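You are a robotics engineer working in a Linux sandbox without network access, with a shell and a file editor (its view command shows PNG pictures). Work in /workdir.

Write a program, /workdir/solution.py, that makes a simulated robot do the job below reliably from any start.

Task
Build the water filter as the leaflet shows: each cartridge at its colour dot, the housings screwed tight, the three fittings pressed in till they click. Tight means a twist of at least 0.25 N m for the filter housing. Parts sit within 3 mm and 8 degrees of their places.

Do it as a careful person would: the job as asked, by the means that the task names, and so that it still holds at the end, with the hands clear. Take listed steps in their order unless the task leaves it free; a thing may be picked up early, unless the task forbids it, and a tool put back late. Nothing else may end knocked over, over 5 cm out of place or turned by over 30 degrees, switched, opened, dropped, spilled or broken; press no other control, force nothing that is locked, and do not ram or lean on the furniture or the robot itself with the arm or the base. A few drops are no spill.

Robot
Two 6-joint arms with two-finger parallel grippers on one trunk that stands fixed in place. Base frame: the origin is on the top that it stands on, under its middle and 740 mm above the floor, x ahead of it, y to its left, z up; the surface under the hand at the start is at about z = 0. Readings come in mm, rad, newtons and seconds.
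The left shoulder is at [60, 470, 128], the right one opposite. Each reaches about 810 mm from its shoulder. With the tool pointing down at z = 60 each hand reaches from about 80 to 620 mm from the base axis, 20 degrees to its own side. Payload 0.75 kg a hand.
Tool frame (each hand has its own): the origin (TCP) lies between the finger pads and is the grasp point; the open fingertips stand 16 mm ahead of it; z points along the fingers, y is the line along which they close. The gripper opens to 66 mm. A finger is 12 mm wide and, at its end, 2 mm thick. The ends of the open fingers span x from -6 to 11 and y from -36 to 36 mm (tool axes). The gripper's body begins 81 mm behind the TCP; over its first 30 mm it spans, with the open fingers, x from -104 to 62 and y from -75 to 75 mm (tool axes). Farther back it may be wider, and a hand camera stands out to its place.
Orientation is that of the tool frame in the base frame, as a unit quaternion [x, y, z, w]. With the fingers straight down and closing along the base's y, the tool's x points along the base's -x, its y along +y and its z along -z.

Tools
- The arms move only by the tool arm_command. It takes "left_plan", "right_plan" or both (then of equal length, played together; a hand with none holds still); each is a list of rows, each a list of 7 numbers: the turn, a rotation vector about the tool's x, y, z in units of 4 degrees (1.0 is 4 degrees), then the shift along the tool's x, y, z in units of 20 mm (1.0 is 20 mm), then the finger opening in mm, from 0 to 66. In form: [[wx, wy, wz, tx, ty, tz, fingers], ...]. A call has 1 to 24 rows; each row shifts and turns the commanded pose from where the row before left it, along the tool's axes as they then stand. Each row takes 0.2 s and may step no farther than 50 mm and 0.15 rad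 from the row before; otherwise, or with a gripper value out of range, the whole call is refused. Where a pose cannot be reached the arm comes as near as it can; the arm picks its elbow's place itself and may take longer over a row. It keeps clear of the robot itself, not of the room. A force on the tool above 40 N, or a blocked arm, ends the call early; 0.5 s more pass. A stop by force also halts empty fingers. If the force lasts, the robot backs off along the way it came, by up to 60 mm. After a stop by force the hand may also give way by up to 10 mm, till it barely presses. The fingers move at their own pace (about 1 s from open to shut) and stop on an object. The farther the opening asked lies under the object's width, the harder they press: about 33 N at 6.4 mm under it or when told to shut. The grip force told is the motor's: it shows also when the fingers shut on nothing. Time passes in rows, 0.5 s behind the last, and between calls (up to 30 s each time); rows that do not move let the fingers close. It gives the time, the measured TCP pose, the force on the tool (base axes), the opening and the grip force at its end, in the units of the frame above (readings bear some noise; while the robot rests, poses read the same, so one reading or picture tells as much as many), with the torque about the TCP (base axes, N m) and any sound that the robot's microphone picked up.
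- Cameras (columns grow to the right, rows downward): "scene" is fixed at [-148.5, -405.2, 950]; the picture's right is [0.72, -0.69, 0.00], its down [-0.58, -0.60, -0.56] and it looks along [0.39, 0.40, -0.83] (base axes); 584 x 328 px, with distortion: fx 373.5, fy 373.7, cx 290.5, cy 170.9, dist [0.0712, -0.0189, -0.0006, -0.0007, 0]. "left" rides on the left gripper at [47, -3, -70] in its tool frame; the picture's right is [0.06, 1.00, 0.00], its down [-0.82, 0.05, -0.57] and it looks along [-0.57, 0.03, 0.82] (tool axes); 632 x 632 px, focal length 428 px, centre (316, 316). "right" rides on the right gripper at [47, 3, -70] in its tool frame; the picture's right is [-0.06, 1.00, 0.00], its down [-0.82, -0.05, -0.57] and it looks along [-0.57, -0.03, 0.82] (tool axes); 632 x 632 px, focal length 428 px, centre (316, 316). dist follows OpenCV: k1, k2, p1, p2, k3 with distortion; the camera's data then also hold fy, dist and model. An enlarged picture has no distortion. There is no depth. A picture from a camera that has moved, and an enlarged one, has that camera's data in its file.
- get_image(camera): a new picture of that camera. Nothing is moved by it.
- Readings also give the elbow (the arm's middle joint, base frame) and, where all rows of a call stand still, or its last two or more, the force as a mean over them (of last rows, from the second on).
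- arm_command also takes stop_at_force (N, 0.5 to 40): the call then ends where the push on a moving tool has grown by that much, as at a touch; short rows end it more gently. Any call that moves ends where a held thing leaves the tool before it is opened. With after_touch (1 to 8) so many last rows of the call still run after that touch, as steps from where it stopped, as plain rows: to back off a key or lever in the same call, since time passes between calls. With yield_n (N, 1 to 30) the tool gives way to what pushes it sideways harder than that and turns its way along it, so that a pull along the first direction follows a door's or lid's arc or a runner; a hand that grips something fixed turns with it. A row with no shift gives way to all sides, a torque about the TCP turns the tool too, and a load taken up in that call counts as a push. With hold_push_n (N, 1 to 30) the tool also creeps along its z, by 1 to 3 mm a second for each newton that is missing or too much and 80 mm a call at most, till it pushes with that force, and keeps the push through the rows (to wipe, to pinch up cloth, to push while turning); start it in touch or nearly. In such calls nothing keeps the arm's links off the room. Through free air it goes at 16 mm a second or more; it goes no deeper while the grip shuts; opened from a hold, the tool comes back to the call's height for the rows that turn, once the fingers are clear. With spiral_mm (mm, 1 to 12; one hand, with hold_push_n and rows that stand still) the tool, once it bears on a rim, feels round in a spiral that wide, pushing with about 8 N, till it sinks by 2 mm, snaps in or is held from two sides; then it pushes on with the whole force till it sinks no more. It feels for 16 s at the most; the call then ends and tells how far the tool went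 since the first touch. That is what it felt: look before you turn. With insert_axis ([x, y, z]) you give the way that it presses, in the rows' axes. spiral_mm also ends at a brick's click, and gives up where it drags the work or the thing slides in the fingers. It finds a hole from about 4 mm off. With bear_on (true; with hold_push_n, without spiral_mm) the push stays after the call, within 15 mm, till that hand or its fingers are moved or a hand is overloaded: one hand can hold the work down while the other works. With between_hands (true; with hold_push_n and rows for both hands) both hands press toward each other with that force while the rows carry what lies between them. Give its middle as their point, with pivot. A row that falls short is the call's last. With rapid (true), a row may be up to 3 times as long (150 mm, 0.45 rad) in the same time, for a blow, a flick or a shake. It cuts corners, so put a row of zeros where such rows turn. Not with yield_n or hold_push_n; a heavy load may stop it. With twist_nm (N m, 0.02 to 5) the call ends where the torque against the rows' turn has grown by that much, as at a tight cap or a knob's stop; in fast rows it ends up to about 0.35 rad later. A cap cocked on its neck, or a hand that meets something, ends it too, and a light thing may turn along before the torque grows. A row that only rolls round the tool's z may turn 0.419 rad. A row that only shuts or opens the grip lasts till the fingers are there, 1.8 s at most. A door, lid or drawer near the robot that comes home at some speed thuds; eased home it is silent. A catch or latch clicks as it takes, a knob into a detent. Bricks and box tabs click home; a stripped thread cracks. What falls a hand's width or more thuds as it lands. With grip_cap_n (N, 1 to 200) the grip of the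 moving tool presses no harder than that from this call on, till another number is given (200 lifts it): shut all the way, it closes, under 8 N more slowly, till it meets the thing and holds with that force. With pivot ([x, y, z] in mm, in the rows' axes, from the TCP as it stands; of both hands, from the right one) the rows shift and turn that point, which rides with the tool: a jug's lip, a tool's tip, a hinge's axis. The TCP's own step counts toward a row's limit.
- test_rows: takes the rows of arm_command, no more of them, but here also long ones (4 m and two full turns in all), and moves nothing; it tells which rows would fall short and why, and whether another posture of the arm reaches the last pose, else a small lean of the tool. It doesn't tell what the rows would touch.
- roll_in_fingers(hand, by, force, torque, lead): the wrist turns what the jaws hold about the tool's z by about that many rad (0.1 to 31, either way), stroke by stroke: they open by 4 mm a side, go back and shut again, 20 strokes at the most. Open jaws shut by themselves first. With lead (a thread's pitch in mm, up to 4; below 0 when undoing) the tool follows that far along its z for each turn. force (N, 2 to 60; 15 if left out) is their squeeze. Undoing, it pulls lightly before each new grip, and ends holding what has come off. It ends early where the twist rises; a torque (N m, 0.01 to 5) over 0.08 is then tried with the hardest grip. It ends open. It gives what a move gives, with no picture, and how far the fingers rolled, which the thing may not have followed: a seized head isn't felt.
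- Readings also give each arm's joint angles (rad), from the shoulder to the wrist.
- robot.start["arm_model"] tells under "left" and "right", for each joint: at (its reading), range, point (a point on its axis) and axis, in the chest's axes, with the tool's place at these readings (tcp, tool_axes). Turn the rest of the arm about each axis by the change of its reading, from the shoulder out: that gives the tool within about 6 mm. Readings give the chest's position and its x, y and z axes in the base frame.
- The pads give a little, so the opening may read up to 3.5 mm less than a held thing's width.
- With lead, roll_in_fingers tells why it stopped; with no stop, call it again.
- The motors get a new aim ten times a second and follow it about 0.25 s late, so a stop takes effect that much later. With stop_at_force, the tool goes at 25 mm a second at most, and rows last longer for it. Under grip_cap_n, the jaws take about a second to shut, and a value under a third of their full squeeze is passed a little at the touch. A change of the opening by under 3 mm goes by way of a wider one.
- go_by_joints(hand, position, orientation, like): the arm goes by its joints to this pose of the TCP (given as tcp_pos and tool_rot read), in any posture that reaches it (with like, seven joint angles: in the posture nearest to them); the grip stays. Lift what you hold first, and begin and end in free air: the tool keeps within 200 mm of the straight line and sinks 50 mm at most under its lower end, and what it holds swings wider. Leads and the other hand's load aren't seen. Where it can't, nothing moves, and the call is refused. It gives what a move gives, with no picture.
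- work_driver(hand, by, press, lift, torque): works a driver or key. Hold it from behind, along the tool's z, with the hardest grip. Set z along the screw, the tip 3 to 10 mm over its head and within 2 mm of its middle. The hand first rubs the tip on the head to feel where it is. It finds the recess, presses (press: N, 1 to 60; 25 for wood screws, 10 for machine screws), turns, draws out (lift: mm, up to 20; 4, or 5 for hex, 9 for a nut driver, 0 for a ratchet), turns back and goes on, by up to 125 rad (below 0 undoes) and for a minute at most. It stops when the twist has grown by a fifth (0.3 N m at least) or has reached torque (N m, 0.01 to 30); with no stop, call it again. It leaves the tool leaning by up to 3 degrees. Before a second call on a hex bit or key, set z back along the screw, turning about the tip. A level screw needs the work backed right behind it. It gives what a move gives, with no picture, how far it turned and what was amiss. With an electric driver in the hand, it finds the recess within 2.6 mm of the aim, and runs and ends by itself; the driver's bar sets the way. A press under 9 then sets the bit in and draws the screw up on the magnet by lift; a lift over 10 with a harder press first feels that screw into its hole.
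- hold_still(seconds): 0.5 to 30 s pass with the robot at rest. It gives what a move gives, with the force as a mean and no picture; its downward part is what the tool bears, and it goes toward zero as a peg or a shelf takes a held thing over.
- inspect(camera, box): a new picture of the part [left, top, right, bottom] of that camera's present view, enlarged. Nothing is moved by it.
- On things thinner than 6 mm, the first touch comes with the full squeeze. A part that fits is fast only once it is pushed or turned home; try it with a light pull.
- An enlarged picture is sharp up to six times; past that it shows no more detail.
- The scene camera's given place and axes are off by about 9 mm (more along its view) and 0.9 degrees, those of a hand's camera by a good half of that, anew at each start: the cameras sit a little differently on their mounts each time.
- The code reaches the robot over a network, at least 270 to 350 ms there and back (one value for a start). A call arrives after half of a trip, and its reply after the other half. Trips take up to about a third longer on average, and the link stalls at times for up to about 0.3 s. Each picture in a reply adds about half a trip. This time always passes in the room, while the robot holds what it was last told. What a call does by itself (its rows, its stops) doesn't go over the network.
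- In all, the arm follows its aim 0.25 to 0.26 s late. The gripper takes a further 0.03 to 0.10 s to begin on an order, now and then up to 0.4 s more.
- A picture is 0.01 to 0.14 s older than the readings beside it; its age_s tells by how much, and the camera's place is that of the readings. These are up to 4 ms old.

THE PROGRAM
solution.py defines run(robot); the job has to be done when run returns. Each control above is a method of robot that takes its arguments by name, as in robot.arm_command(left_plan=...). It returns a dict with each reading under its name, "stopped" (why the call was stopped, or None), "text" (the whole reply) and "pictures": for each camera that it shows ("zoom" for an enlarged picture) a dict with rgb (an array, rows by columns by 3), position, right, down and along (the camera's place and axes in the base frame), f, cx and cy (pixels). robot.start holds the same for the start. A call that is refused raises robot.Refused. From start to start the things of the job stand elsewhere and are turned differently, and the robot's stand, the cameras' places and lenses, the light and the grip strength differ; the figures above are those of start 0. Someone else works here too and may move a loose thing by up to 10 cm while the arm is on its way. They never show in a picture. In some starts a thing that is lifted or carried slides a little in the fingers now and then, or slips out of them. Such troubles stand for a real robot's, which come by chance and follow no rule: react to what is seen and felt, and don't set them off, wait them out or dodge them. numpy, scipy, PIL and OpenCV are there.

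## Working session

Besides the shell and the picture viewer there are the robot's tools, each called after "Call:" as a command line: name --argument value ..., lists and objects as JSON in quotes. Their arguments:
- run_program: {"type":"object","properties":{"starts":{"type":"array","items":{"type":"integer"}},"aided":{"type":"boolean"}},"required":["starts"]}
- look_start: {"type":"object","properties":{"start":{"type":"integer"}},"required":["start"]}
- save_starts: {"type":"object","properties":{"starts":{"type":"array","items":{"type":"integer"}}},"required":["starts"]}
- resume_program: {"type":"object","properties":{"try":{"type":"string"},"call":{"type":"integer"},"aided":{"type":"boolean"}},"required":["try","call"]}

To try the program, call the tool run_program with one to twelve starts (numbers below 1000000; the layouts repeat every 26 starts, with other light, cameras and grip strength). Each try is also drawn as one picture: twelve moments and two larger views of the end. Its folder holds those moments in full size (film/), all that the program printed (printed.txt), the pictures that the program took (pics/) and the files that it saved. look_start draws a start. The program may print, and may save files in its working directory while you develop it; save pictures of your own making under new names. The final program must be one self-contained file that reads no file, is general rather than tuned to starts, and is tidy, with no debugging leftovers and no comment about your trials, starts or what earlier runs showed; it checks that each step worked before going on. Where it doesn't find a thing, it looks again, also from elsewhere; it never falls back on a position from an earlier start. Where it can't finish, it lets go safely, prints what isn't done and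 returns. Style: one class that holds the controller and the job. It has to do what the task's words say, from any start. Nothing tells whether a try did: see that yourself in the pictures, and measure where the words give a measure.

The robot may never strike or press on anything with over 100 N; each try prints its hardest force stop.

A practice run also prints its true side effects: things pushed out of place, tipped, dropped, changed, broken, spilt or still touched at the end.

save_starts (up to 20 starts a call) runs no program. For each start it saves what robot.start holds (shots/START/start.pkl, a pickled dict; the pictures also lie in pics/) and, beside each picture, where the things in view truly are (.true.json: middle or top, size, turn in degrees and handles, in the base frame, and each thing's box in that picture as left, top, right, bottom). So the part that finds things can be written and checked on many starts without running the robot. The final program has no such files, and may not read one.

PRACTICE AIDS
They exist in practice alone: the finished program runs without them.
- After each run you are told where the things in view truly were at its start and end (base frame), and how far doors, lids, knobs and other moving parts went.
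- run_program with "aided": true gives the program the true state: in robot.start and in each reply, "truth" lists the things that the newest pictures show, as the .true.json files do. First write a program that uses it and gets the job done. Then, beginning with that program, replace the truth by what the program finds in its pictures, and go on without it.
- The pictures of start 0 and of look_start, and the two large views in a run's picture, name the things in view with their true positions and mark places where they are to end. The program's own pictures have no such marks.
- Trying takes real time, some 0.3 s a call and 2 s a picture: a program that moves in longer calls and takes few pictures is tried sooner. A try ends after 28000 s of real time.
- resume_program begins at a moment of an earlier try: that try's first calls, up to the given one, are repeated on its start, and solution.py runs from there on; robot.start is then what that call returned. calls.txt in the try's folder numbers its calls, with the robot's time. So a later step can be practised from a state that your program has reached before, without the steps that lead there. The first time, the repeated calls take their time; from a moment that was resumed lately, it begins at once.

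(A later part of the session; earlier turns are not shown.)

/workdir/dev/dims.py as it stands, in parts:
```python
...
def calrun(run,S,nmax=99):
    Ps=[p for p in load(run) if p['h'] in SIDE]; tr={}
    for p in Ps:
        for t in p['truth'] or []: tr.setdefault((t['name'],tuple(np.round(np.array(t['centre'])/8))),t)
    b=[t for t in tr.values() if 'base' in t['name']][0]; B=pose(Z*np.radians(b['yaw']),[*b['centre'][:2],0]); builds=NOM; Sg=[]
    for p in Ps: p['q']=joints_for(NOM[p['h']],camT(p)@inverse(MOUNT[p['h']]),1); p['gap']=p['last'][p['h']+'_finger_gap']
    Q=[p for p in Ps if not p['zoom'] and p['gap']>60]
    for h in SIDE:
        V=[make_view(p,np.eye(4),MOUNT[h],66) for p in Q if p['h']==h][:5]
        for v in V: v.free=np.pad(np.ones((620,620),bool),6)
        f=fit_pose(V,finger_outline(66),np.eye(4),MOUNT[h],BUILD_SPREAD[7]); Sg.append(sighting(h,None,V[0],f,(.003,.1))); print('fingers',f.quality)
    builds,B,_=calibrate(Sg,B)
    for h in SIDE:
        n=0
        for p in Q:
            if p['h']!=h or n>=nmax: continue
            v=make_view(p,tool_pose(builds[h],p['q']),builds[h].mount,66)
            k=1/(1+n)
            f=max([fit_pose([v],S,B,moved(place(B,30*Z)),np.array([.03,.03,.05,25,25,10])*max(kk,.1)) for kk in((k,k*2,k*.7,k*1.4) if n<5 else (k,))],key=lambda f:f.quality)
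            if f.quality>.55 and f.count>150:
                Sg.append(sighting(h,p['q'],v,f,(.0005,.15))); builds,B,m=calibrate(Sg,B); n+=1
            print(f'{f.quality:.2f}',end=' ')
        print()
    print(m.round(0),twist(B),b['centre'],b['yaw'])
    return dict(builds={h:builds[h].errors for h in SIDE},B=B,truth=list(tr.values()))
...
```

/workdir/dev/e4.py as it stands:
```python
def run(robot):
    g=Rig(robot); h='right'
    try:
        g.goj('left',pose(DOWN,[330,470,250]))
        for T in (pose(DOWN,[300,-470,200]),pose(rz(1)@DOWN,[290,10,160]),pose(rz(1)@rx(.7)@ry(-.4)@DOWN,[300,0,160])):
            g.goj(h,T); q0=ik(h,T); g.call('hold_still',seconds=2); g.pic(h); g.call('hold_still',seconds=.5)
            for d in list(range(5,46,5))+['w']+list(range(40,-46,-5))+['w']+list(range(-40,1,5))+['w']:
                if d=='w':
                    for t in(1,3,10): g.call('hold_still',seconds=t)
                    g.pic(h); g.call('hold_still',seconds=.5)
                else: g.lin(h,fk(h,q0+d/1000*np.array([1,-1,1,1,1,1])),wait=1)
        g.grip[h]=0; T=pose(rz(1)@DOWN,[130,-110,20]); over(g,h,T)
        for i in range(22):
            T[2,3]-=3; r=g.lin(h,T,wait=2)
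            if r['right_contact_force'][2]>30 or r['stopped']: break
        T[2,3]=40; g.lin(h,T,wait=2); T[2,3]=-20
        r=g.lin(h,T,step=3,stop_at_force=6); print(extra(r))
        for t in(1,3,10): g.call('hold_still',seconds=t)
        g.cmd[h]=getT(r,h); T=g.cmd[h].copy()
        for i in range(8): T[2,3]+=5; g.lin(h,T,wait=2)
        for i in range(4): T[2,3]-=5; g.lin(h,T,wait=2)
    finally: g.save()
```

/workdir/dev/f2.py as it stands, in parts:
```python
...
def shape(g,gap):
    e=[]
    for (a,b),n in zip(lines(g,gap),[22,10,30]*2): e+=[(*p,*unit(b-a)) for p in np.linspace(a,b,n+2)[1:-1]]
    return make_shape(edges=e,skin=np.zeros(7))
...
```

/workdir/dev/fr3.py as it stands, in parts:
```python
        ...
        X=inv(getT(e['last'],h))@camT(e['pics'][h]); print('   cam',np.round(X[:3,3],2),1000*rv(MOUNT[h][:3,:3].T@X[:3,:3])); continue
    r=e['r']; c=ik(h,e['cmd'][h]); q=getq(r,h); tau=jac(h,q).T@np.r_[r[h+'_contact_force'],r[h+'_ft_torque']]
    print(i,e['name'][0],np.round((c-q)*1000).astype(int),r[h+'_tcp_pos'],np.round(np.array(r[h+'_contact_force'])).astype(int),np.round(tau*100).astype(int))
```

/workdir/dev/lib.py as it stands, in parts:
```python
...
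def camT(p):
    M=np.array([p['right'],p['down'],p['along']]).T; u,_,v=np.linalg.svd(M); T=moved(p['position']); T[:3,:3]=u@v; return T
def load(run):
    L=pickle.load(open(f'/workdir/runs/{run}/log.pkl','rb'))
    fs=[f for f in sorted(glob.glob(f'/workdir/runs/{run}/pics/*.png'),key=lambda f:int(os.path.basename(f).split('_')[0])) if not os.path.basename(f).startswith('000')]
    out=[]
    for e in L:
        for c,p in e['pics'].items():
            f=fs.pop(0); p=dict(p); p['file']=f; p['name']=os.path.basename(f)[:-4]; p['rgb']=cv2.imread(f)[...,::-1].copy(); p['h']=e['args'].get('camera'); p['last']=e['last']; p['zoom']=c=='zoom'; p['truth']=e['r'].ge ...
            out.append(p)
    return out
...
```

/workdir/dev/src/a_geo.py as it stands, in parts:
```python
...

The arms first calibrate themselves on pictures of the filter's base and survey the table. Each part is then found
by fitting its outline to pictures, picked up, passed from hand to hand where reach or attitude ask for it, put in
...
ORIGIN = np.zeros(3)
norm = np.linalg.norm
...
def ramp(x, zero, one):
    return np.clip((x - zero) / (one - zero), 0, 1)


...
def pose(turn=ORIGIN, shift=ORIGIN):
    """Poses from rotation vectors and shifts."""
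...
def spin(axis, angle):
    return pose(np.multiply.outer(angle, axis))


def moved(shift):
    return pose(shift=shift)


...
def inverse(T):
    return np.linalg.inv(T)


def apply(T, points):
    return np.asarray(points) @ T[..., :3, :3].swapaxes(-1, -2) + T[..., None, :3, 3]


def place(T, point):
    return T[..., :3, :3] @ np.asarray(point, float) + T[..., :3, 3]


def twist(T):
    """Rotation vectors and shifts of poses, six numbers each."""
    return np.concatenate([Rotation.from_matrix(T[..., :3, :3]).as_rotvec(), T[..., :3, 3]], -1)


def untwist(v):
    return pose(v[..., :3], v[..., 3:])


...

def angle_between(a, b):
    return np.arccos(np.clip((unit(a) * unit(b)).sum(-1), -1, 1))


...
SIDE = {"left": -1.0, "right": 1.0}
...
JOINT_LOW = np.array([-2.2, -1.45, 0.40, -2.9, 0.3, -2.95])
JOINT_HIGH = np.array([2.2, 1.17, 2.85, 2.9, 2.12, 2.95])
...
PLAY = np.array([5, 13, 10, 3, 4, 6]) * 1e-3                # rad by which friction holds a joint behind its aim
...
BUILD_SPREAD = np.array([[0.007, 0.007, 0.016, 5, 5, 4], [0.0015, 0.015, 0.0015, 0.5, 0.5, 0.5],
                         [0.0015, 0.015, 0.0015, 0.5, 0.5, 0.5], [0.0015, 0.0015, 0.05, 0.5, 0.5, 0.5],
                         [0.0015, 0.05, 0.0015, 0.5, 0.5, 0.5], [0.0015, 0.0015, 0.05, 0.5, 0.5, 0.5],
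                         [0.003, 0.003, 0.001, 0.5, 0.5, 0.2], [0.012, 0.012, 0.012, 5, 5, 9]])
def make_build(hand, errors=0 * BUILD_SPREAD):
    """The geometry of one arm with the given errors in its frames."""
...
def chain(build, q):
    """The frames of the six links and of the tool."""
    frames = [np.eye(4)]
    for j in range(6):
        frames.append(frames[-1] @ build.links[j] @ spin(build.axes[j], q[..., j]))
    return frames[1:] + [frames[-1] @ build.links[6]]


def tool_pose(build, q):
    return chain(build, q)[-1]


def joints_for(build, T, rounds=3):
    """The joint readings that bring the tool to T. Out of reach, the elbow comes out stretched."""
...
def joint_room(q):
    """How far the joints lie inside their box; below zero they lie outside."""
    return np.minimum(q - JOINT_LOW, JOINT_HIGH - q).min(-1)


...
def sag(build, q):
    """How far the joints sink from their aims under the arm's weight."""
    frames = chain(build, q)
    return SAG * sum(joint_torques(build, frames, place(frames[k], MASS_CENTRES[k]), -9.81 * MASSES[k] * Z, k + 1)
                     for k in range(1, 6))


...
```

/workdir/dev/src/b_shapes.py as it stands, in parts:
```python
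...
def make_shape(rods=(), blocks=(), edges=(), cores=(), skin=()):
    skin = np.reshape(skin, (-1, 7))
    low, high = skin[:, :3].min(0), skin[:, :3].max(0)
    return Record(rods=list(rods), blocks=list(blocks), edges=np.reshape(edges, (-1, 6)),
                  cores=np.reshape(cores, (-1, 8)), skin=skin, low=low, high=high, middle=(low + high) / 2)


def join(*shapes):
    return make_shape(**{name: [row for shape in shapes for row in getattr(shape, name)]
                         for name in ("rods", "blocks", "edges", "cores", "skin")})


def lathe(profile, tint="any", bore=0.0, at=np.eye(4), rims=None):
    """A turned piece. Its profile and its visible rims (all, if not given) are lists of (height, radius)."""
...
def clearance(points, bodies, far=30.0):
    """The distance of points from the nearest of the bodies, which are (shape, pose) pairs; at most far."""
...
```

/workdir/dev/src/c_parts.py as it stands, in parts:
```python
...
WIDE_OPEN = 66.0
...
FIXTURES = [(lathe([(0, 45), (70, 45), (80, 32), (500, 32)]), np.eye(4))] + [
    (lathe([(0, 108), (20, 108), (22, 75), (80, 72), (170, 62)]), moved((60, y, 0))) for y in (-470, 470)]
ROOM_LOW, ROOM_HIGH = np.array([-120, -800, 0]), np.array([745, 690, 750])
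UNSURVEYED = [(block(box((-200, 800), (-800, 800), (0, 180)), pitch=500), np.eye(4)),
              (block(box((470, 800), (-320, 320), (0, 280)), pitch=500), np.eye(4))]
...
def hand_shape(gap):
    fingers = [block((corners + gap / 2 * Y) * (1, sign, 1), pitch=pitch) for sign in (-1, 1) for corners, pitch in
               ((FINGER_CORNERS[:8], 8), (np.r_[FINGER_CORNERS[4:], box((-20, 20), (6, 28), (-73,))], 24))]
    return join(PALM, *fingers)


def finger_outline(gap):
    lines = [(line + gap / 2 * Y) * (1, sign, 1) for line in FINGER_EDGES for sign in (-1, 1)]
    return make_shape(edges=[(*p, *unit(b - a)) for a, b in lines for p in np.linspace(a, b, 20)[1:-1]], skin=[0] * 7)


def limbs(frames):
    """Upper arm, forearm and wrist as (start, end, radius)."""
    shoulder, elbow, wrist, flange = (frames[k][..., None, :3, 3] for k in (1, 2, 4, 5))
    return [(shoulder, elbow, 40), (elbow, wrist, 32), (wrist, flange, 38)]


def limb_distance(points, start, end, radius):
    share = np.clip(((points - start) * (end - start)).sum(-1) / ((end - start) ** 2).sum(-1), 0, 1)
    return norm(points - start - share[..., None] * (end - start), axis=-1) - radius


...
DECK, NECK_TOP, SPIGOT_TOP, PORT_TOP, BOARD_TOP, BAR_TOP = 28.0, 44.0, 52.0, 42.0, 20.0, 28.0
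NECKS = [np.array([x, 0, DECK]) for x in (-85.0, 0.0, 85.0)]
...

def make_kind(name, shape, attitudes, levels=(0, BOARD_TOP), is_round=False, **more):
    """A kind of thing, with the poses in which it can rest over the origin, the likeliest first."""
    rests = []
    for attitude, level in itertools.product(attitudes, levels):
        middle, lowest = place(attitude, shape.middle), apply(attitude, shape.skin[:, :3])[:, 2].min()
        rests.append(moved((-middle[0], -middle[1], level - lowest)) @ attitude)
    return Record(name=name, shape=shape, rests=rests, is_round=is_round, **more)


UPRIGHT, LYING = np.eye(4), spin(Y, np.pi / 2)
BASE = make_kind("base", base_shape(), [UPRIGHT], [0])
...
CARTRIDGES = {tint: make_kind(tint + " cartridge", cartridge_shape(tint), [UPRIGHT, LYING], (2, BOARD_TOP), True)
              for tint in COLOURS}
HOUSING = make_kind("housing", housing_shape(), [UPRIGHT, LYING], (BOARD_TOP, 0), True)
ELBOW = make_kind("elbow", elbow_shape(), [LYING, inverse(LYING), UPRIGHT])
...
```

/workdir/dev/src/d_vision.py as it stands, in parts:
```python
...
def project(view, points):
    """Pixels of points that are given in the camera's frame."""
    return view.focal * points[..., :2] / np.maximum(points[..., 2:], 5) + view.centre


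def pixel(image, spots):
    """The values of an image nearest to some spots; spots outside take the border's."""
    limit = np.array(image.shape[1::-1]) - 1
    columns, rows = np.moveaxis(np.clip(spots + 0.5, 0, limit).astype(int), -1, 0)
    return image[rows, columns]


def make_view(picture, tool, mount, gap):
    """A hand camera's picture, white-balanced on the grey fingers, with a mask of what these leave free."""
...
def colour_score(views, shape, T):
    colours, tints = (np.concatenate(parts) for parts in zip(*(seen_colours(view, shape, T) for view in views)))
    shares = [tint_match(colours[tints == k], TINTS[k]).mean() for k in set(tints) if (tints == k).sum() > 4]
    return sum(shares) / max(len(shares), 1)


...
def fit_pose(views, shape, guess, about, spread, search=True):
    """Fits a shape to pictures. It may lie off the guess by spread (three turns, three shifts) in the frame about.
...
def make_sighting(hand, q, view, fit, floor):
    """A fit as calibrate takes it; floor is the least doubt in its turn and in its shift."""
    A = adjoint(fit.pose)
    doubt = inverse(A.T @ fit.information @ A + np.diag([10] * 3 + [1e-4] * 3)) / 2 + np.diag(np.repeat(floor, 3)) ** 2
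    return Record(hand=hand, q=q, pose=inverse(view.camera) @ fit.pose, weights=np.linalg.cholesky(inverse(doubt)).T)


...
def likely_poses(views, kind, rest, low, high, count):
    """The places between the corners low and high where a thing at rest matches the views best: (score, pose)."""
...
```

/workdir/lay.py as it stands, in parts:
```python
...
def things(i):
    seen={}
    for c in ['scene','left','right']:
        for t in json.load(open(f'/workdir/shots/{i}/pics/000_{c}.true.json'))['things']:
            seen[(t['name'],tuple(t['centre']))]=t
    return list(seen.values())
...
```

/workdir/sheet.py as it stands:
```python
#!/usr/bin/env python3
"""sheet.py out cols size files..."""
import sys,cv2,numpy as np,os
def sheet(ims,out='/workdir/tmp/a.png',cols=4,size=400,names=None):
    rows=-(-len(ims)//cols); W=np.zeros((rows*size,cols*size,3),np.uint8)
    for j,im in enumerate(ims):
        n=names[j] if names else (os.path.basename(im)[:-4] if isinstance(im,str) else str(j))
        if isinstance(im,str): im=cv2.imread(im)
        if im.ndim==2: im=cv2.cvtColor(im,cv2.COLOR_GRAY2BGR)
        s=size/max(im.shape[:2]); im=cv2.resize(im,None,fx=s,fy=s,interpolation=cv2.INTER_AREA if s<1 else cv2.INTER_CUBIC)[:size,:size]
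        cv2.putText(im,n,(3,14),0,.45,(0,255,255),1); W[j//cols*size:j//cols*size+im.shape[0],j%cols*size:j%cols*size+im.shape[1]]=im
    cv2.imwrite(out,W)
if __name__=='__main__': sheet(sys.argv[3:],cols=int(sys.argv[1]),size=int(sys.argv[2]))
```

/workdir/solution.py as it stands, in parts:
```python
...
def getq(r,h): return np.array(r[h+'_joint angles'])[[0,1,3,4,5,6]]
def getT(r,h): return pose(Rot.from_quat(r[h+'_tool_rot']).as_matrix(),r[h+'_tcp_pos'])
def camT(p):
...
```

```bash
cd /workdir/dev && cat > src/e_motion.py <<'EOF'
# -------------------------------------------------------------------------------------------------------- the job

JOINT_REACH = np.array([500, 500, 400, 200, 250, 150])      # mm by which a rad of each joint counts as travel
LEAST_STEP = np.array([0.5, 0.5, 0.6, 1.5, 1.2, 5]) * 1e-3  # smaller corrections are lost in a joint's friction


class Setback(Exception):
    """A step did not come off."""


class FilterBuilder:
    """The controller of both arms, and the job."""

    def __init__(self, robot):
        self.robot, self.heard = robot, ""
        self.left, self.right = self.arms = [
            Record(name=hand, drawn=make_build(hand), build=make_build(hand), trim=ORIGIN, opening=WIDE_OPEN, held=None,
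                   hold=None, slack=np.array([-PLAY, PLAY]), view=None) for hand in SIDE]
        self.things, self.base, self.keep_out = [], None, UNSURVEYED
        self.read(robot.start)
        for arm in self.arms:
            arm.aim = arm.q

    # ---- readings and commands

    def read(self, reply):
        self.heard += reply.get("text") or ""
        for arm in self.arms:
            arm.reading = pose(Rotation.from_quat(reply[arm.name + "_tool_rot"]).as_rotvec(), reply[arm.name + "_tcp_pos"])
            arm.q = joints_for(arm.drawn, moved(arm.trim) @ arm.reading, 1)
            arm.gap, arm.force = reply[arm.name + "_finger_gap"], np.array(reply[arm.name + "_contact_force"])
            arm.torque = np.array(reply[arm.name + "_ft_torque"])
        return reply

    def other(self, arm):
        return self.right if arm is self.left else self.left

    def tool(self, arm):
        return tool_pose(arm.build, arm.q)

    def send(self, arm, aims, **options):
        """Moves the joints' aims through the given ones, a row each. Gives why the robot stopped, if it did."""
        rows = []
        for aim in aims:
            for parts in itertools.count(1):
                poses = tool_pose(arm.drawn, np.linspace(arm.aim, aim, parts + 1))
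                steps = twist(inverse(poses[:-1]) @ poses[1:])
                if norm(steps[:, :3], axis=1).max() < 0.149 and norm(steps[:, 3:], axis=1).max() < 49:
                    break
            rows += np.c_[steps[:, :3] / np.radians(4), steps[:, 3:] / 20, [arm.opening] * parts].round(8).tolist()
            arm.aim = aim
        for chunk in np.array_split(rows, -(-len(rows) // 24)):
            reply = self.read(self.robot.arm_command(**{arm.name + "_plan": chunk.tolist()}, **options))
            if reply["stopped"]:
                arm.aim = arm.q
                return reply["stopped"]
        return None

    def lead(self, arm):
        """By how much each joint's aim is ahead of the joint, the arm's sag left out."""
        return arm.aim + sag(arm.drawn, arm.q) - arm.q

    def drive(self, arm, path, free=True, rest=2, **options):
        """Leads the joints along a path. Each aim runs ahead by the joint's slack, which is learnt in free moves."""
        start, anchor, lead, aims = arm.q, arm.q, self.lead(arm), []
        heading = np.zeros(6)
        for q, sunk in zip(path, sag(arm.drawn, np.array(path))):
            going = abs(q - anchor) > LEAST_STEP
            heading = np.where(going, np.sign(q - anchor), heading)
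            ahead = np.where(going, np.where(heading > 0, arm.slack[1], arm.slack[0]), lead)
            if not aims and abs(ahead - lead).max() > 0.004:
                aims.append(arm.aim + 0.85 * (ahead - lead))
            anchor, lead = np.where(going, q, anchor), ahead
            aims.append(anchor + lead - sunk)
        stopped = self.send(arm, aims + aims[-1:] * rest, **options)
        if stopped and free:
            raise Setback(f"the {arm.name} arm stopped: {stopped}")
        if free:
            lead, side = self.lead(arm), (heading > 0).astype(int)
            change = (lead - arm.slack[side, range(6)]) * (heading != 0)
            stuck = (heading != 0) & (abs(arm.q - start) < LEAST_STEP / 2)
            arm.slack[side, range(6)] += change + stuck * heading * PLAY / 20
            arm.slack[1 - side, range(6)] += change * (abs(arm.q - start) > 0.2) / 2
            arm.slack = np.clip(arm.slack, [-2.5 * PLAY, -0.5 * PLAY], [0.5 * PLAY, 2.5 * PLAY])
        return stopped

    def eased(self, arm, q):
        """The aim at which the joints, standing at q, push neither way."""
        return q + arm.slack.mean(0) - sag(arm.drawn, q)

    def set_fingers(self, arm, opening):
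        """Lets the arm rest and moves the fingers."""
        rows = 3 + int(min(abs(opening - arm.gap), 25 if opening == 0 else WIDE_OPEN) / 11)
        arm.opening = float(np.clip(opening, 0, WIDE_OPEN))
        self.send(arm, [self.eased(arm, arm.q)] * rows)

    def reach(self, arm, T):
        q = joints_for(arm.build, T)
        if joint_room(q).min() < -0.07:
            raise Setback(f"a pose is out of the {arm.name} arm's reach")
        return q

    def slide(self, arm, T, pace=12.0, **options):
        """Moves the tool straight to T, by at most pace mm a row."""
        start = self.tool(arm)
        way = twist(inverse(start) @ T)
        shares = paced(max(norm(way[3:]) / pace, norm(way[:3]) / 0.1))
        return self.drive(arm, self.reach(arm, start @ untwist(np.outer(shares, way))), **options)

    def settle(self, arm, T, point=10 * Z, within=0.7):
        """Brings the tool to T, correcting till the given point of it is within so many mm of its place."""
        for _ in range(5):
            miss = inverse(T) @ self.tool(arm)
            if norm(place(miss, point) - point) < within and norm(twist(miss)[:3]) < 0.012:
                return
            self.slide(arm, T)

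    # ---- keeping clear

    def where(self, thing):
        for arm in self.arms:
            if arm.held is thing:
                return self.tool(arm) @ arm.hold
        return thing.pose if thing.seat is None else self.base.pose @ thing.seat

    def arm_bodies(self, arm, q, gap):
        frames = chain(arm.build, q)
        rods = [(a[0], b[0], radius, radius, 0) for a, b, radius in limbs(frames)]
        bounds = [(*(end + side), 0, 0, 0, 0) for rod in rods for end in rod[:2] for side in (-40, 40)]
        return [(hand_shape(round(gap)), frames[-1]), (make_shape(rods, skin=bounds), np.eye(4))]

    def bodies(self, arm=None, but=()):
        """All that stands in the room, but for some things; for an arm also the other arm."""
        bodies = FIXTURES + self.keep_out + [(thing.kind.solid, self.where(thing)) for thing in self.things
                                             if not any(thing is spared for spared in (*but, arm and arm.held))]
        if arm:
            bodies += self.arm_bodies(self.other(arm), self.other(arm).q, self.other(arm).gap)
        return bodies

    def leeway(self, arm, q, gap, bodies, load=None, thinning=1):
        """For each posture, the room (mm) that arm and hand have to spare, and also the points of a load."""
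        frames = chain(arm.build, np.atleast_2d(q))
        hand = hand_shape(round(gap)).skin[::thinning, :3]
        carried = hand if load is None else np.r_[hand, load]
        points, girth = [apply(frames[-1], carried)], [0.5 + 6 * ramp(hand[:, 2], 10, -90), np.zeros(len(carried) - len(hand))]
        upper, fore, wrist = limbs(frames)
        own = np.minimum(limb_distance(points[0][:, ::3], *upper) - 10, 3 * limb_distance(points[0][:, ::3], *fore))
        for start, end, radius in (fore, wrist):
            points.append(start + (end - start) * np.linspace(0, 1, 9)[:, None])
            girth.append([radius + 6] * 9)
        points = np.concatenate(points, 1)
        room = np.minimum(clearance(points, bodies, 70.0), np.minimum(points - ROOM_LOW, ROOM_HIGH - points).min(-1))
        return np.minimum((room - np.concatenate(girth)).min(1), own.min(1))

    def load(self, arm):
        return apply(arm.hold, arm.held.kind.points) if arm.held else None

    def route(self, arm, goal, berth=20.0):
        """Postures through which the arm comes to the goal, keeping the berth except near both ends."""
        bodies, load, ends = self.bodies(arm), self.load(arm), np.array([arm.q, goal])
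        end_room, tools = self.leeway(arm, ends, arm.gap, bodies, load, 2), tool_pose(arm.build, ends)

        def clear(q):
            away = norm((q[:, None] - ends) * JOINT_REACH, axis=-1)
            return self.leeway(arm, q, arm.gap, bodies, load, 2) >= np.minimum(berth, (end_room - 2 + away / 12).min(1))

        aside = [moved(h * Z) @ tools @ moved(-back * Z) for h in (0, 60, 130, 220) for back in (0, 60, 130)][1:]
        mixed = ends[0] + RANDOM.uniform(-0.1, 1.1, (50, 6)) * (ends[1] - ends[0]) + RANDOM.normal(0, 0.15, (50, 6))
        lifted = np.r_[ends, ends, mixed] - np.outer(np.r_[0.2, 0.2, 0.45, 0.45, RANDOM.uniform(0, 0.7, 50)], np.eye(6)[1])
        nodes = np.clip(np.r_[joints_for(arm.build, np.concatenate(aside)), lifted], JOINT_LOW, JOINT_HIGH)
        nodes = np.r_[ends, nodes[clear(nodes)][:45]]
        apart = norm((nodes[:, None] - nodes) * JOINT_REACH, axis=-1)
        queue, reached = [(0, 0, [0])], set()
        while queue:
            _, cost, way = heapq.heappop(queue)
            if way[-1] in reached or len(way) > 1 and not all(
                    clear(np.linspace(*nodes[way[-2:]], int(apart[way[-2], way[-1]] / step) + 3)).all() for step in (90, 15)):
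                continue
            if way[-1] == 1:
                return nodes[way]
            reached.add(way[-1])
            for node in set(range(len(nodes))) - reached:
                further = cost + apart[way[-1], node] + 80
                heapq.heappush(queue, (further + apart[node, 1], further, way + [node]))
        if berth > 10:
            return self.route(arm, goal, berth / 2)
        raise Setback(f"there is no free way for the {arm.name} arm")

    def travel(self, arm, goal):
        """Takes the arm through free air to a posture."""
        if norm((goal - arm.q) * JOINT_REACH) < 4:
            return
        path = []
        for a, b in itertools.pairwise(self.route(arm, goal)):
            poses = tool_pose(arm.drawn, np.linspace(a, b, 11))
            steps = twist(inverse(poses[:-1]) @ poses[1:])
            rows = 10 * max(norm(steps[:, 3:], axis=1).max() / 40, norm(steps[:, :3], axis=1).max() / 0.14)
            path += list(a + np.outer(paced(rows), b - a))
        self.drive(arm, path)

    def park(self, arm):
        """Takes the arm up and out of the other's way."""
        parked = np.array([0.1, -0.3, 1.35, 0, 1.75, 0])
        if norm((parked - arm.q) * JOINT_REACH) > 30:
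            self.travel(arm, parked)

EOF
cat > src/f_look.py <<'EOF'
    # ---- looking

    def look(self, arm):
        """A view from the arm's camera. The camera's place in it is also the finest reading of the arm's pose."""
        picture = self.robot.get_image(camera=arm.name)["pictures"][arm.name]
        turn = Rotation.from_matrix(np.transpose([picture[key] for key in ("right", "down", "along")])).as_rotvec()
        reading = pose(turn, picture["position"]) @ inverse(arm.drawn.mount)
        arm.q, arm.picture = joints_for(arm.drawn, reading, 1), picture
        arm.view = make_view(picture, self.tool(arm), arm.build.mount, arm.gap)
        return arm.view

    def viewpoints(self, arm, targets, distances, slant, count=600):
        """Random postures from which the camera has one of the targets just above the fingertips."""
        tilt, swing, roll = RANDOM.random((3, count)) ** [[0.5], [1], [1]] * [[slant], [2 * np.pi], [2 * np.pi]]
        cameras = (moved(RANDOM.choice(np.atleast_2d(targets), count)) @ spin(Z, swing) @ spin(X, np.pi - tilt) @ spin(Z, roll)
                   @ moved(-np.outer(RANDOM.uniform(*distances, count), Z)) @ spin(X, -0.27))
        q = joints_for(arm.build, cameras @ inverse(arm.build.mount), 2)
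        return q[joint_room(q) > 0.1]

    def only_clear(self, arm, postures, berth=20.0):
        return postures[self.leeway(arm, postures, arm.gap, self.bodies(arm), self.load(arm), 3) > berth]

    def tour(self, arm, postures):
        """Views from the postures, the nearest first."""
        postures = list(postures)
        while postures:
            self.travel(arm, postures.pop(norm((np.array(postures) - arm.q) * JOINT_REACH, axis=1).argmin()))
            yield self.look(arm)

    def sight_fingers(self, arm, pictures):
        views = [make_view(picture, np.eye(4), arm.build.mount, None) for picture in pictures]
        fit = max((fit_pose(views, finger_outline(WIDE_OPEN), np.eye(4), arm.build.mount, BUILD_SPREAD[7] * share)
                   for share in (1, 1, 0.3)), key=lambda fit: fit.quality)
        return make_sighting(arm.name, None, views[0], fit, (0.002, 0.1))

    def sight_base(self, arm, view):
        """The base's fit in a view from an arm that is not yet calibrated, or None."""
        guesses = likely_poses([view], BASE, BASE.rests[0], np.array([50, -300]), np.array([600, 300]), 2)
        fits = [fit_pose([view], BASE.shape, T @ spin(Z, half), T, (0.04, 0.04, 0.04, 6, 6, 12))
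                for _, T in guesses for half in (0, np.pi)]
        fits = [fit for fit in fits if fit.quality > 0.6 and fit.count > 300]
        return max(fits, key=lambda fit: fit.quality + colour_score([view], BASE.shape, fit.pose) / 2, default=None)

    def calibrate(self):
        """Learns the true build of both arms and where their cameras sit, from many views of the base."""
        sightings, base = {}, None
        for arm in self.arms:
            self.park(arm)
        for arm, wanted in ((self.left, 8), (self.right, 9), (self.left, 9)):
            self.park(self.other(arm))
            pictures, strays = [], 0
            while len(used := [s.q for s in sightings.values() if s.hand == arm.name and s.q is not None]) < wanted:
                if len(pictures) > 2 * wanted or strays > 2:
                    raise Setback("the base is not to be seen at rest")
                if base is None or not used:
                    choice = self.viewpoints(arm, (290, 0, 0) if base is None else base[:3, 3], (420, 480), 0.35)
                else:
                    choice = self.viewpoints(arm, apply(base, NECKS) / 2 + base[:3, 3] / 2, (220, 400), 0.7)
                choice = self.only_clear(arm, choice, 50 if len(used) < 3 else 20)
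                novelty = norm((choice[:, None] - np.array(used + [arm.q])) * (4, 3, 2, 1.5, 1.5, 0.6), axis=-1).min(1)
                self.travel(arm, choice[np.argmax(novelty * bool(pictures) - norm((choice - arm.q) * JOINT_REACH, axis=1) / 400)])
                view = self.look(arm)
                pictures.append(arm.picture)
                if len(used) in (0, 5):
                    sightings[arm.name] = self.sight_fingers(arm, pictures[-6:])
                    view = make_view(arm.picture, self.tool(arm), inverse(sightings[arm.name].pose), arm.gap)
                fit = self.sight_base(arm, view)
                if fit and base is None:
                    base = levelled(fit.pose)
                if fit and (abs(twist(inverse(base) @ fit.pose)) > np.repeat((0.35, 110 if len(used) < 4 else 20), 3)).any():
                    strays += 1
                elif fit:
                    sightings[len(sightings)] = make_sighting(arm.name, arm.q, view, fit, (0.0005, 0.15))
                    builds, base, misses = calibrate(list(sightings.values()), base)
                    self.left.build, self.right.build = builds.values()
        if np.sort(misses)[-3] > 8 or misses[-1] > 8:
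            raise Setback("the views of the base do not agree")
        self.base = self.note(BASE, base)

    def note(self, kind, T):
        self.things.append(Record(kind=kind, pose=T, seat=None))
        return self.things[-1]

    def survey(self, arm, count=7):
        """Views from above that together cover the arm's side of the table, most of it twice."""
        self.park(self.other(arm))
        spots = np.array(box(range(-40, 721, 40), -arm.build.side * np.arange(-20, 621, 40), (0, 100)), float)
        spots = spots[clearance(spots, FIXTURES) > 0]
        choice = self.only_clear(arm, self.viewpoints(arm, spots[spots[:, 2] == 0], (400, 470), 0.3, 1000))
        cameras = tool_pose(arm.build, choice) @ arm.build.mount
        covers = pixel(arm.view.free, project(arm.view, apply(inverse(cameras), spots)))
        covers &= angle_between(cameras[:, None, :3, 3] - spots, Z) < 0.65
        wanted, chosen = np.ones(len(spots)), []
        for _ in range(count):
            chosen.append(np.argmax(covers @ wanted))
            wanted[covers[chosen[-1]]] *= 0.25
            covers[chosen[-1]] = False
        return list(self.tour(arm, choice[chosen]))

EOF
python3 - <<'EOF'
s=open('src/a_geo.py').read()
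s=s.replace('''def angle_between''','''def levelled(T):
    """The pose set flat on the table."""
    return pose(np.arctan2(T[1, 0], T[0, 0]) * Z, T[:3, 3] * (1, 1, 0))


def paced(rows):
    """The shares of a way that are done after each row, with a soft start and end; at full pace it takes rows."""
    count = int(rows + min(2 * np.sqrt(rows), 2)) + 1
    speed = np.minimum(np.minimum(np.arange(count), np.arange(count)[::-1]) + 1, 3)
    return np.cumsum(speed) / speed.sum()


def angle_between''')
open('src/a_geo.py','w').write(s)
s=open('src/c_parts.py').read()
s=s.replace("is_round=False, **more):","is_round=False, solid=None):").replace("    return Record(name=name, shape=shape, rests=rests, is_round=is_round, **more)","    return Record(name=name, shape=shape, solid=solid or shape, rests=rests, is_round=is_round,\n                  points=shape.skin[::2 * (len(shape.skin) // 300) + 1, :3])")
s=s.replace('''[UPRIGHT, LYING], (BOARD_TOP, 0), True)''','''[UPRIGHT, LYING], (BOARD_TOP, 0), True,
                    lathe([(0, 27), (104, 27), (104, 17), (120, 17)]))''')
open('src/c_parts.py','w').write(s)
EOF
cat > wrap.py <<'EOF'


# ======================= development wrapper (not part of the final program)
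import pickle, time, traceback, copy
np.set_printoptions(precision=2, suppress=True, linewidth=200)
LOG = dict(calls=[], views=[], events=[], snaps=[], fits=[])
JOB = []
def say(*a):
    LOG['events'].append(f"[{len(LOG['calls'])}] " + ' '.join(f'{x:.2f}' if isinstance(x, (float, np.floating)) else str(x) for x in a))
class Tap:
    def __init__(s, robot): s._r = robot; s.start = robot.start; s.Refused = robot.Refused; s.truth = None
    def __getattr__(s, name):
        def f(**k):
            t = time.time(); r = getattr(s._r, name)(**k)
            if r.get('truth'): s.truth = r['truth']
            extra = ' | '.join(l for l in r['text'].split('\n') if not l.startswith(('left_', 'right_', 'chest', 'left joints', 'right joints', 'clock')))
            LOG['calls'].append(dict(name=name, args={a: (len(b) if 'plan' in a else b) for a, b in k.items()}, dt=time.time() - t, extra=extra,
                r={a: b for a, b in r.items() if a not in ('pictures', 'text')}, aim={a.name: a.aim for a in JOB[0].arms}, slack={a.name: a.slack.copy() for a in JOB[0].arms},
                pics={c: {a: b for a, b in p.items() if a != 'rgb'} for c, p in r.get('pictures', {}).items()}))
            if name != 'get_image' and extra.strip(' |'): say('  robot:', extra[:400])
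            return r
        return f
_look = FilterBuilder.look
def look(self, arm):
    v = _look(self, arm); v.index = len(LOG['views'])
    LOG['views'].append(dict(call=len(LOG['calls']), hand=arm.name, q=arm.q, tool=self.tool(arm), mount=arm.build.mount, gap=arm.gap, reading=arm.reading,
        by=[f.name for f in traceback.extract_stack()[-6:-1]]))
    return v
FilterBuilder.look = look
KINDS = {k.name: k for k in [v for v in globals().values() if isinstance(v, Record) and hasattr(v, 'rests')] + list(CARTRIDGES.values())}
class Pk(pickle.Pickler):
    def persistent_id(s, o): return o.name if isinstance(o, Record) and hasattr(o, 'rests') else None
class Un(pickle.Unpickler):
    def persistent_load(s, n): return KINDS[n]
def snap(job, tag):
    import io
    d = {k: v for k, v in vars(job).items() if k not in ('robot', 'left', 'right', 'heard')}
    d['arms'] = [Record(**{k: v for k, v in vars(a).items() if k not in ('view', 'picture')}) for a in job.arms]
    b = io.BytesIO(); Pk(b).dump(d); LOG['snaps'].append((len(LOG['calls']), tag, b.getvalue())); say('SNAP', tag)
def restore(job, data):
    import io
    vars(job).update(Un(io.BytesIO(data)).load()); job.left, job.right = job.arms
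    for a in job.arms: a.view = None
def run(robot):
    t0, c0 = time.time(), time.process_time(); job = FilterBuilder(Tap(robot)); JOB.append(job)
    try: main(job)
    except Exception: say(traceback.format_exc()); print(traceback.format_exc()[-600:])
    finally:
        snap(job, 'end')
        print(f"calls {len(LOG['calls'])} pics {len(LOG['views'])} real {time.time() - t0:.0f} cpu {time.process_time() - c0:.0f}")
        pickle.dump(LOG, open('log.pkl', 'wb')); open('events.txt', 'w').write('\n'.join(LOG['events']) + '\n')
EOF
cat > build.py <<'EOF'
#!/usr/bin/env python3
"""build.py final | build.py MAINFILE [run tag]: writes solution.py"""
import sys,glob,re,pickle,base64,zlib
src=''.join(open(f).read() for f in sorted(glob.glob('/workdir/dev/src/*.py')))
if sys.argv[1]=='final':
    src=''.join(l for l in src.splitlines(True) if not re.match(r'\s*(say|snap|keep)\(',l))
else:
    src+=open('/workdir/dev/wrap.py').read()
    if len(sys.argv)>2:
        S=[s for s in pickle.load(open(f'/workdir/runs/{sys.argv[2]}/log.pkl','rb'))['snaps'] if s[1]==sys.argv[3] or str(s[0])==sys.argv[3]][0]
        src+=f"import base64, zlib\nSTATE = zlib.decompress(base64.b64decode({base64.b64encode(zlib.compress(S[2]))!r}))\n"; print('resume at call',S[0])
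    else: src+="STATE = None\n"
    src+=open('/workdir/dev/'+sys.argv[1]).read()
open('/workdir/solution.py','w').write(src); compile(src,'solution.py','exec'); print(len(src.splitlines()),'lines')
EOF
cat > m1.py <<'EOF'
def main(job):
    job.calibrate(); snap(job,'calibrated')
    for arm in job.arms: job.survey(arm); say(arm.name, arm.build.errors[[0,6,7]]*[1e3,1e3,1e3,1,1,1], arm.build.offsets*1e3)
    arm=job.right; T=pose(np.pi*Y,(300,-100,230))@spin(Y,-.3)
    job.travel(arm,job.reach(arm,T))
    for k in range(6):
        G=moved(RANDOM.normal(0,2 if k%2 else 10,3))@T
        for i in range(4):
            job.slide(arm,G); say(k,i,twist(inverse(G)@job.tool(arm))*[1e3,1e3,1e3,1,1,1],(arm.q-job.reach(arm,G))*1e3,(arm.slack*1e3).ravel())
        T=G
EOF
cat > fake.py <<'EOF'
"""kinematic stand-in for the robot, to try code paths offline"""
import os; os.environ['PARTS']='abcdefghijk'
from lib import *
import lib
exec(open('/workdir/dev/wrap.py').read(),vars(lib)); from lib import *
class Fake:
    class Refused(Exception): pass
    def __init__(s):
        s.T={h:pose(np.pi*Y,(340,-170*SIDE[h],240)) for h in SIDE}; s.gap={h:66 for h in SIDE}; s.start=s.reply(); s.rows=0
    def reply(s):
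        r=dict(stopped=None,text='')
        for h in SIDE: r.update({h+'_tool_rot':Rotation.from_matrix(s.T[h][:3,:3]).as_quat(),h+'_tcp_pos':s.T[h][:3,3],h+'_finger_gap':s.gap[h],h+'_contact_force':[0]*3,h+'_ft_torque':[0]*3})
        return r
    def arm_command(s,**k):
        for h in SIDE:
            for r in k.get(h+'_plan',[]): s.T[h]=s.T[h]@pose(np.radians(4)*np.array(r[:3]),20*np.array(r[3:6])); s.gap[h]=r[6]; s.rows+=1
        return s.reply()
def loadrun(run):
    L=pickle.load(open(f'/workdir/runs/{run}/log.pkl','rb')); L['run']=run
    L['files']=[f for f in sorted(glob.glob(f'/workdir/runs/{run}/pics/*.png'),key=lambda f:int(os.path.basename(f).split('_')[0])) if not os.path.basename(f).startswith('000') and 'scene' not in f and 'zoom' not in f]
    return L
def getview(L,i):
    d=L['views'][i]; p=dict(L['calls'][d['call']-1]['pics'][d['hand']]); p['rgb']=cv2.imread(L['files'][i-len(L['views'])])[...,::-1]
    v=make_view(p,d['tool'],d['mount'],d['gap']); v.index=i; v.hand=d['hand']; return v
def getjob(L,tag='end'):
    job=FilterBuilder(Fake()); restore(job,[s for s in L['snaps'] if tag in(s[1],s[0])][0][2]); return job
EOF
python3 - <<'EOF'
from fake import *
job=FilterBuilder(Fake()); st=pickle.load(open('../shots/0/start.pkl','rb'))
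def lk(arm): arm.view=make_view(st['pictures'][arm.name],job.tool(arm),arm.build.mount,66); print(arm.view.camera[:3,3],arm.view.camera[:3,2],arm.q,job.robot.rows); return arm.view
job.look=lk; t=time.time()
for a in job.arms: job.park(a); lk(a)
print(len(job.only_clear(a,job.viewpoints(a,(290,0,0),(420,480),.35),50)),len(job.only_clear(a,job.viewpoints(a,(420,100,15),(220,400),.7),50)))
job.survey(job.left); print(time.time()-t)
EOF
python3 build.py m1.py
```

```text
1064 linesTraceback (most recent call last):
  File "<stdin>", line 1, in <module>
  File "/workdir/dev/fake.py", line 3, in <module>
    from lib import *
  File "/workdir/dev/lib.py", line 5, in <module>
    if os.path.basename(f)[0] in os.environ.get('PARTS','abcd'): exec(compile(open(f).read(),f,'exec'))
                                                                      ~~~~~~~^^^^^^^^^^^^^^^^^^^^^^^^^
  File "/workdir/dev/src/f_look.py", line 3
    def look(self, arm):
IndentationError: unexpected indent
```

```bash
cd /workdir/dev && python3 - <<'EOF'
s=open('lib.py').read()
a=s.index("for f in sorted"); b=s.index("np.set_print")
s=s[:a]+'''_src=''.join(open(f).read() for f in sorted(glob.glob('/workdir/dev/src/*.py'))); _f=f'/workdir/tmp/all{os.getpid()%4}.py'; open(_f,'w').write(_src); exec(compile(_src,_f,'exec'))
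'''+s[b:]
open('lib.py','w').write(s)
EOF
cat > t2.py <<'EOF'
from fake import *
job=FilterBuilder(Fake()); st=pickle.load(open('../shots/0/start.pkl','rb'))
def lk(arm): arm.view=make_view(st['pictures'][arm.name],job.tool(arm),arm.build.mount,66); print(arm.view.camera[:3,3],arm.view.camera[:3,2],arm.q,job.robot.rows); return arm.view
job.look=lk; t=time.time()
for a in job.arms: job.park(a); lk(a)
print(len(job.only_clear(a,job.viewpoints(a,(290,0,0),(420,480),.35),50)),len(job.only_clear(a,job.viewpoints(a,(420,100,15),(220,400),.7),50)))
job.survey(job.left); print(time.time()-t)
EOF
python3 t2.py
```

```text
[279.94 446.49 448.1 ] [ 0.83 -0.05 -0.56] [ 0.1  -0.32  1.35  0.    1.75 -0.01] 14
[ 279.94 -446.49  448.1 ] [ 0.83  0.05 -0.56] [ 0.1  -0.32  1.35  0.    1.75 -0.01] 28
0 0
[430.77 302.9  437.52] [ 0.08  0.05 -1.  ] [ 0.21 -0.08  1.36  0.43  1.41  2.16] 50
[352.89 167.56 446.88] [-0.07 -0.   -1.  ] [ 0.66 -0.07  1.31  0.33  1.41  2.62] 60
[126.73 259.2  430.2 ] [ 0.03 -0.04 -1.  ] [ 0.73 -0.59  1.83  0.61  1.7   1.82] 73
[ 50.58 276.98 439.89] [-0.06  0.11 -0.99] [ 1.1  -0.72  1.83  0.53  1.76  2.27] 80
[452.54 421.96 445.16] [-0.01 -0.08 -1.  ] [ 0.26 -0.16  1.42 -0.25  1.36 -2.63] 118
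[481.22 182.04 429.88] [-0.08  0.04 -1.  ] [ 0.78  0.44  0.64 -0.48  1.75 -2.4 ] 130
[209.1  610.96 414.58] [ 0.05 -0.15 -0.99] [-1.   -0.8   1.97  0.31  1.48  2.82] 187
0.4060945510864258
```

```bash
cd /workdir/dev && python3 - <<'EOF'
s=open('src/e_motion.py').read()
a=s.index("    def leeway"); b=s.index("    def load")
s=s[:a]+'''    def leeway(self, arm, q, gap, bodies, load=None, thinning=1):
        """For each posture, the room (mm, up to 40) that arm and hand have to spare, and the points of a load."""
        frames = chain(arm.build, np.atleast_2d(q))
        hand = hand_shape(round(gap)).skin[::thinning, :3]
        points, (upper, fore, wrist) = apply(frames[-1], hand), limbs(frames)
        rooms = [free_room(points, bodies, 46.5) - hand_margin(hand), limb_distance(points[:, ::2], *upper) - 10,
                 3 * limb_distance(points[:, ::2], *fore)]
        for start, end, radius in (fore, wrist):
            rooms.append(free_room(start + (end - start) * np.linspace(0, 1, 9)[:, None], bodies, radius + 46.0) - radius - 6)
        if load is not None:
            rooms.append(free_room(apply(frames[-1], load), bodies, 40.0))
        return np.concatenate(rooms, 1).min(1)

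'''+s[b:]
open('src/e_motion.py','w').write(s)
s=open('src/c_parts.py').read()
s=s.replace('''def finger_outline''','''def hand_margin(points):
    """The room that points of the hand need round them: the least at the fingertips, whose place is known best."""
    return 0.5 + 6 * ramp(points[:, 2], 10, -90)


def free_room(points, bodies, far):
    return np.minimum(clearance(points, bodies, far), np.minimum(points - ROOM_LOW, ROOM_HIGH - points).min(-1))


def finger_outline''')
open('src/c_parts.py','w').write(s)
s=open('src/f_look.py').read().replace("50 if len(used) < 3","38 if len(used) < 3").replace("(420, 480), 0.35)","(400, 480), 0.45, 1500)").replace("(220, 400), 0.7)","(220, 400), 0.7, 1500)"); open('src/f_look.py','w').write(s)
EOF
sed -i 's/),50)/),38)/g' t2.py; python3 t2.py | sed -n '3p;$p'; python3 build.py m1.py
```

```text
84 11
0.4536902904510498
1071 lines
```

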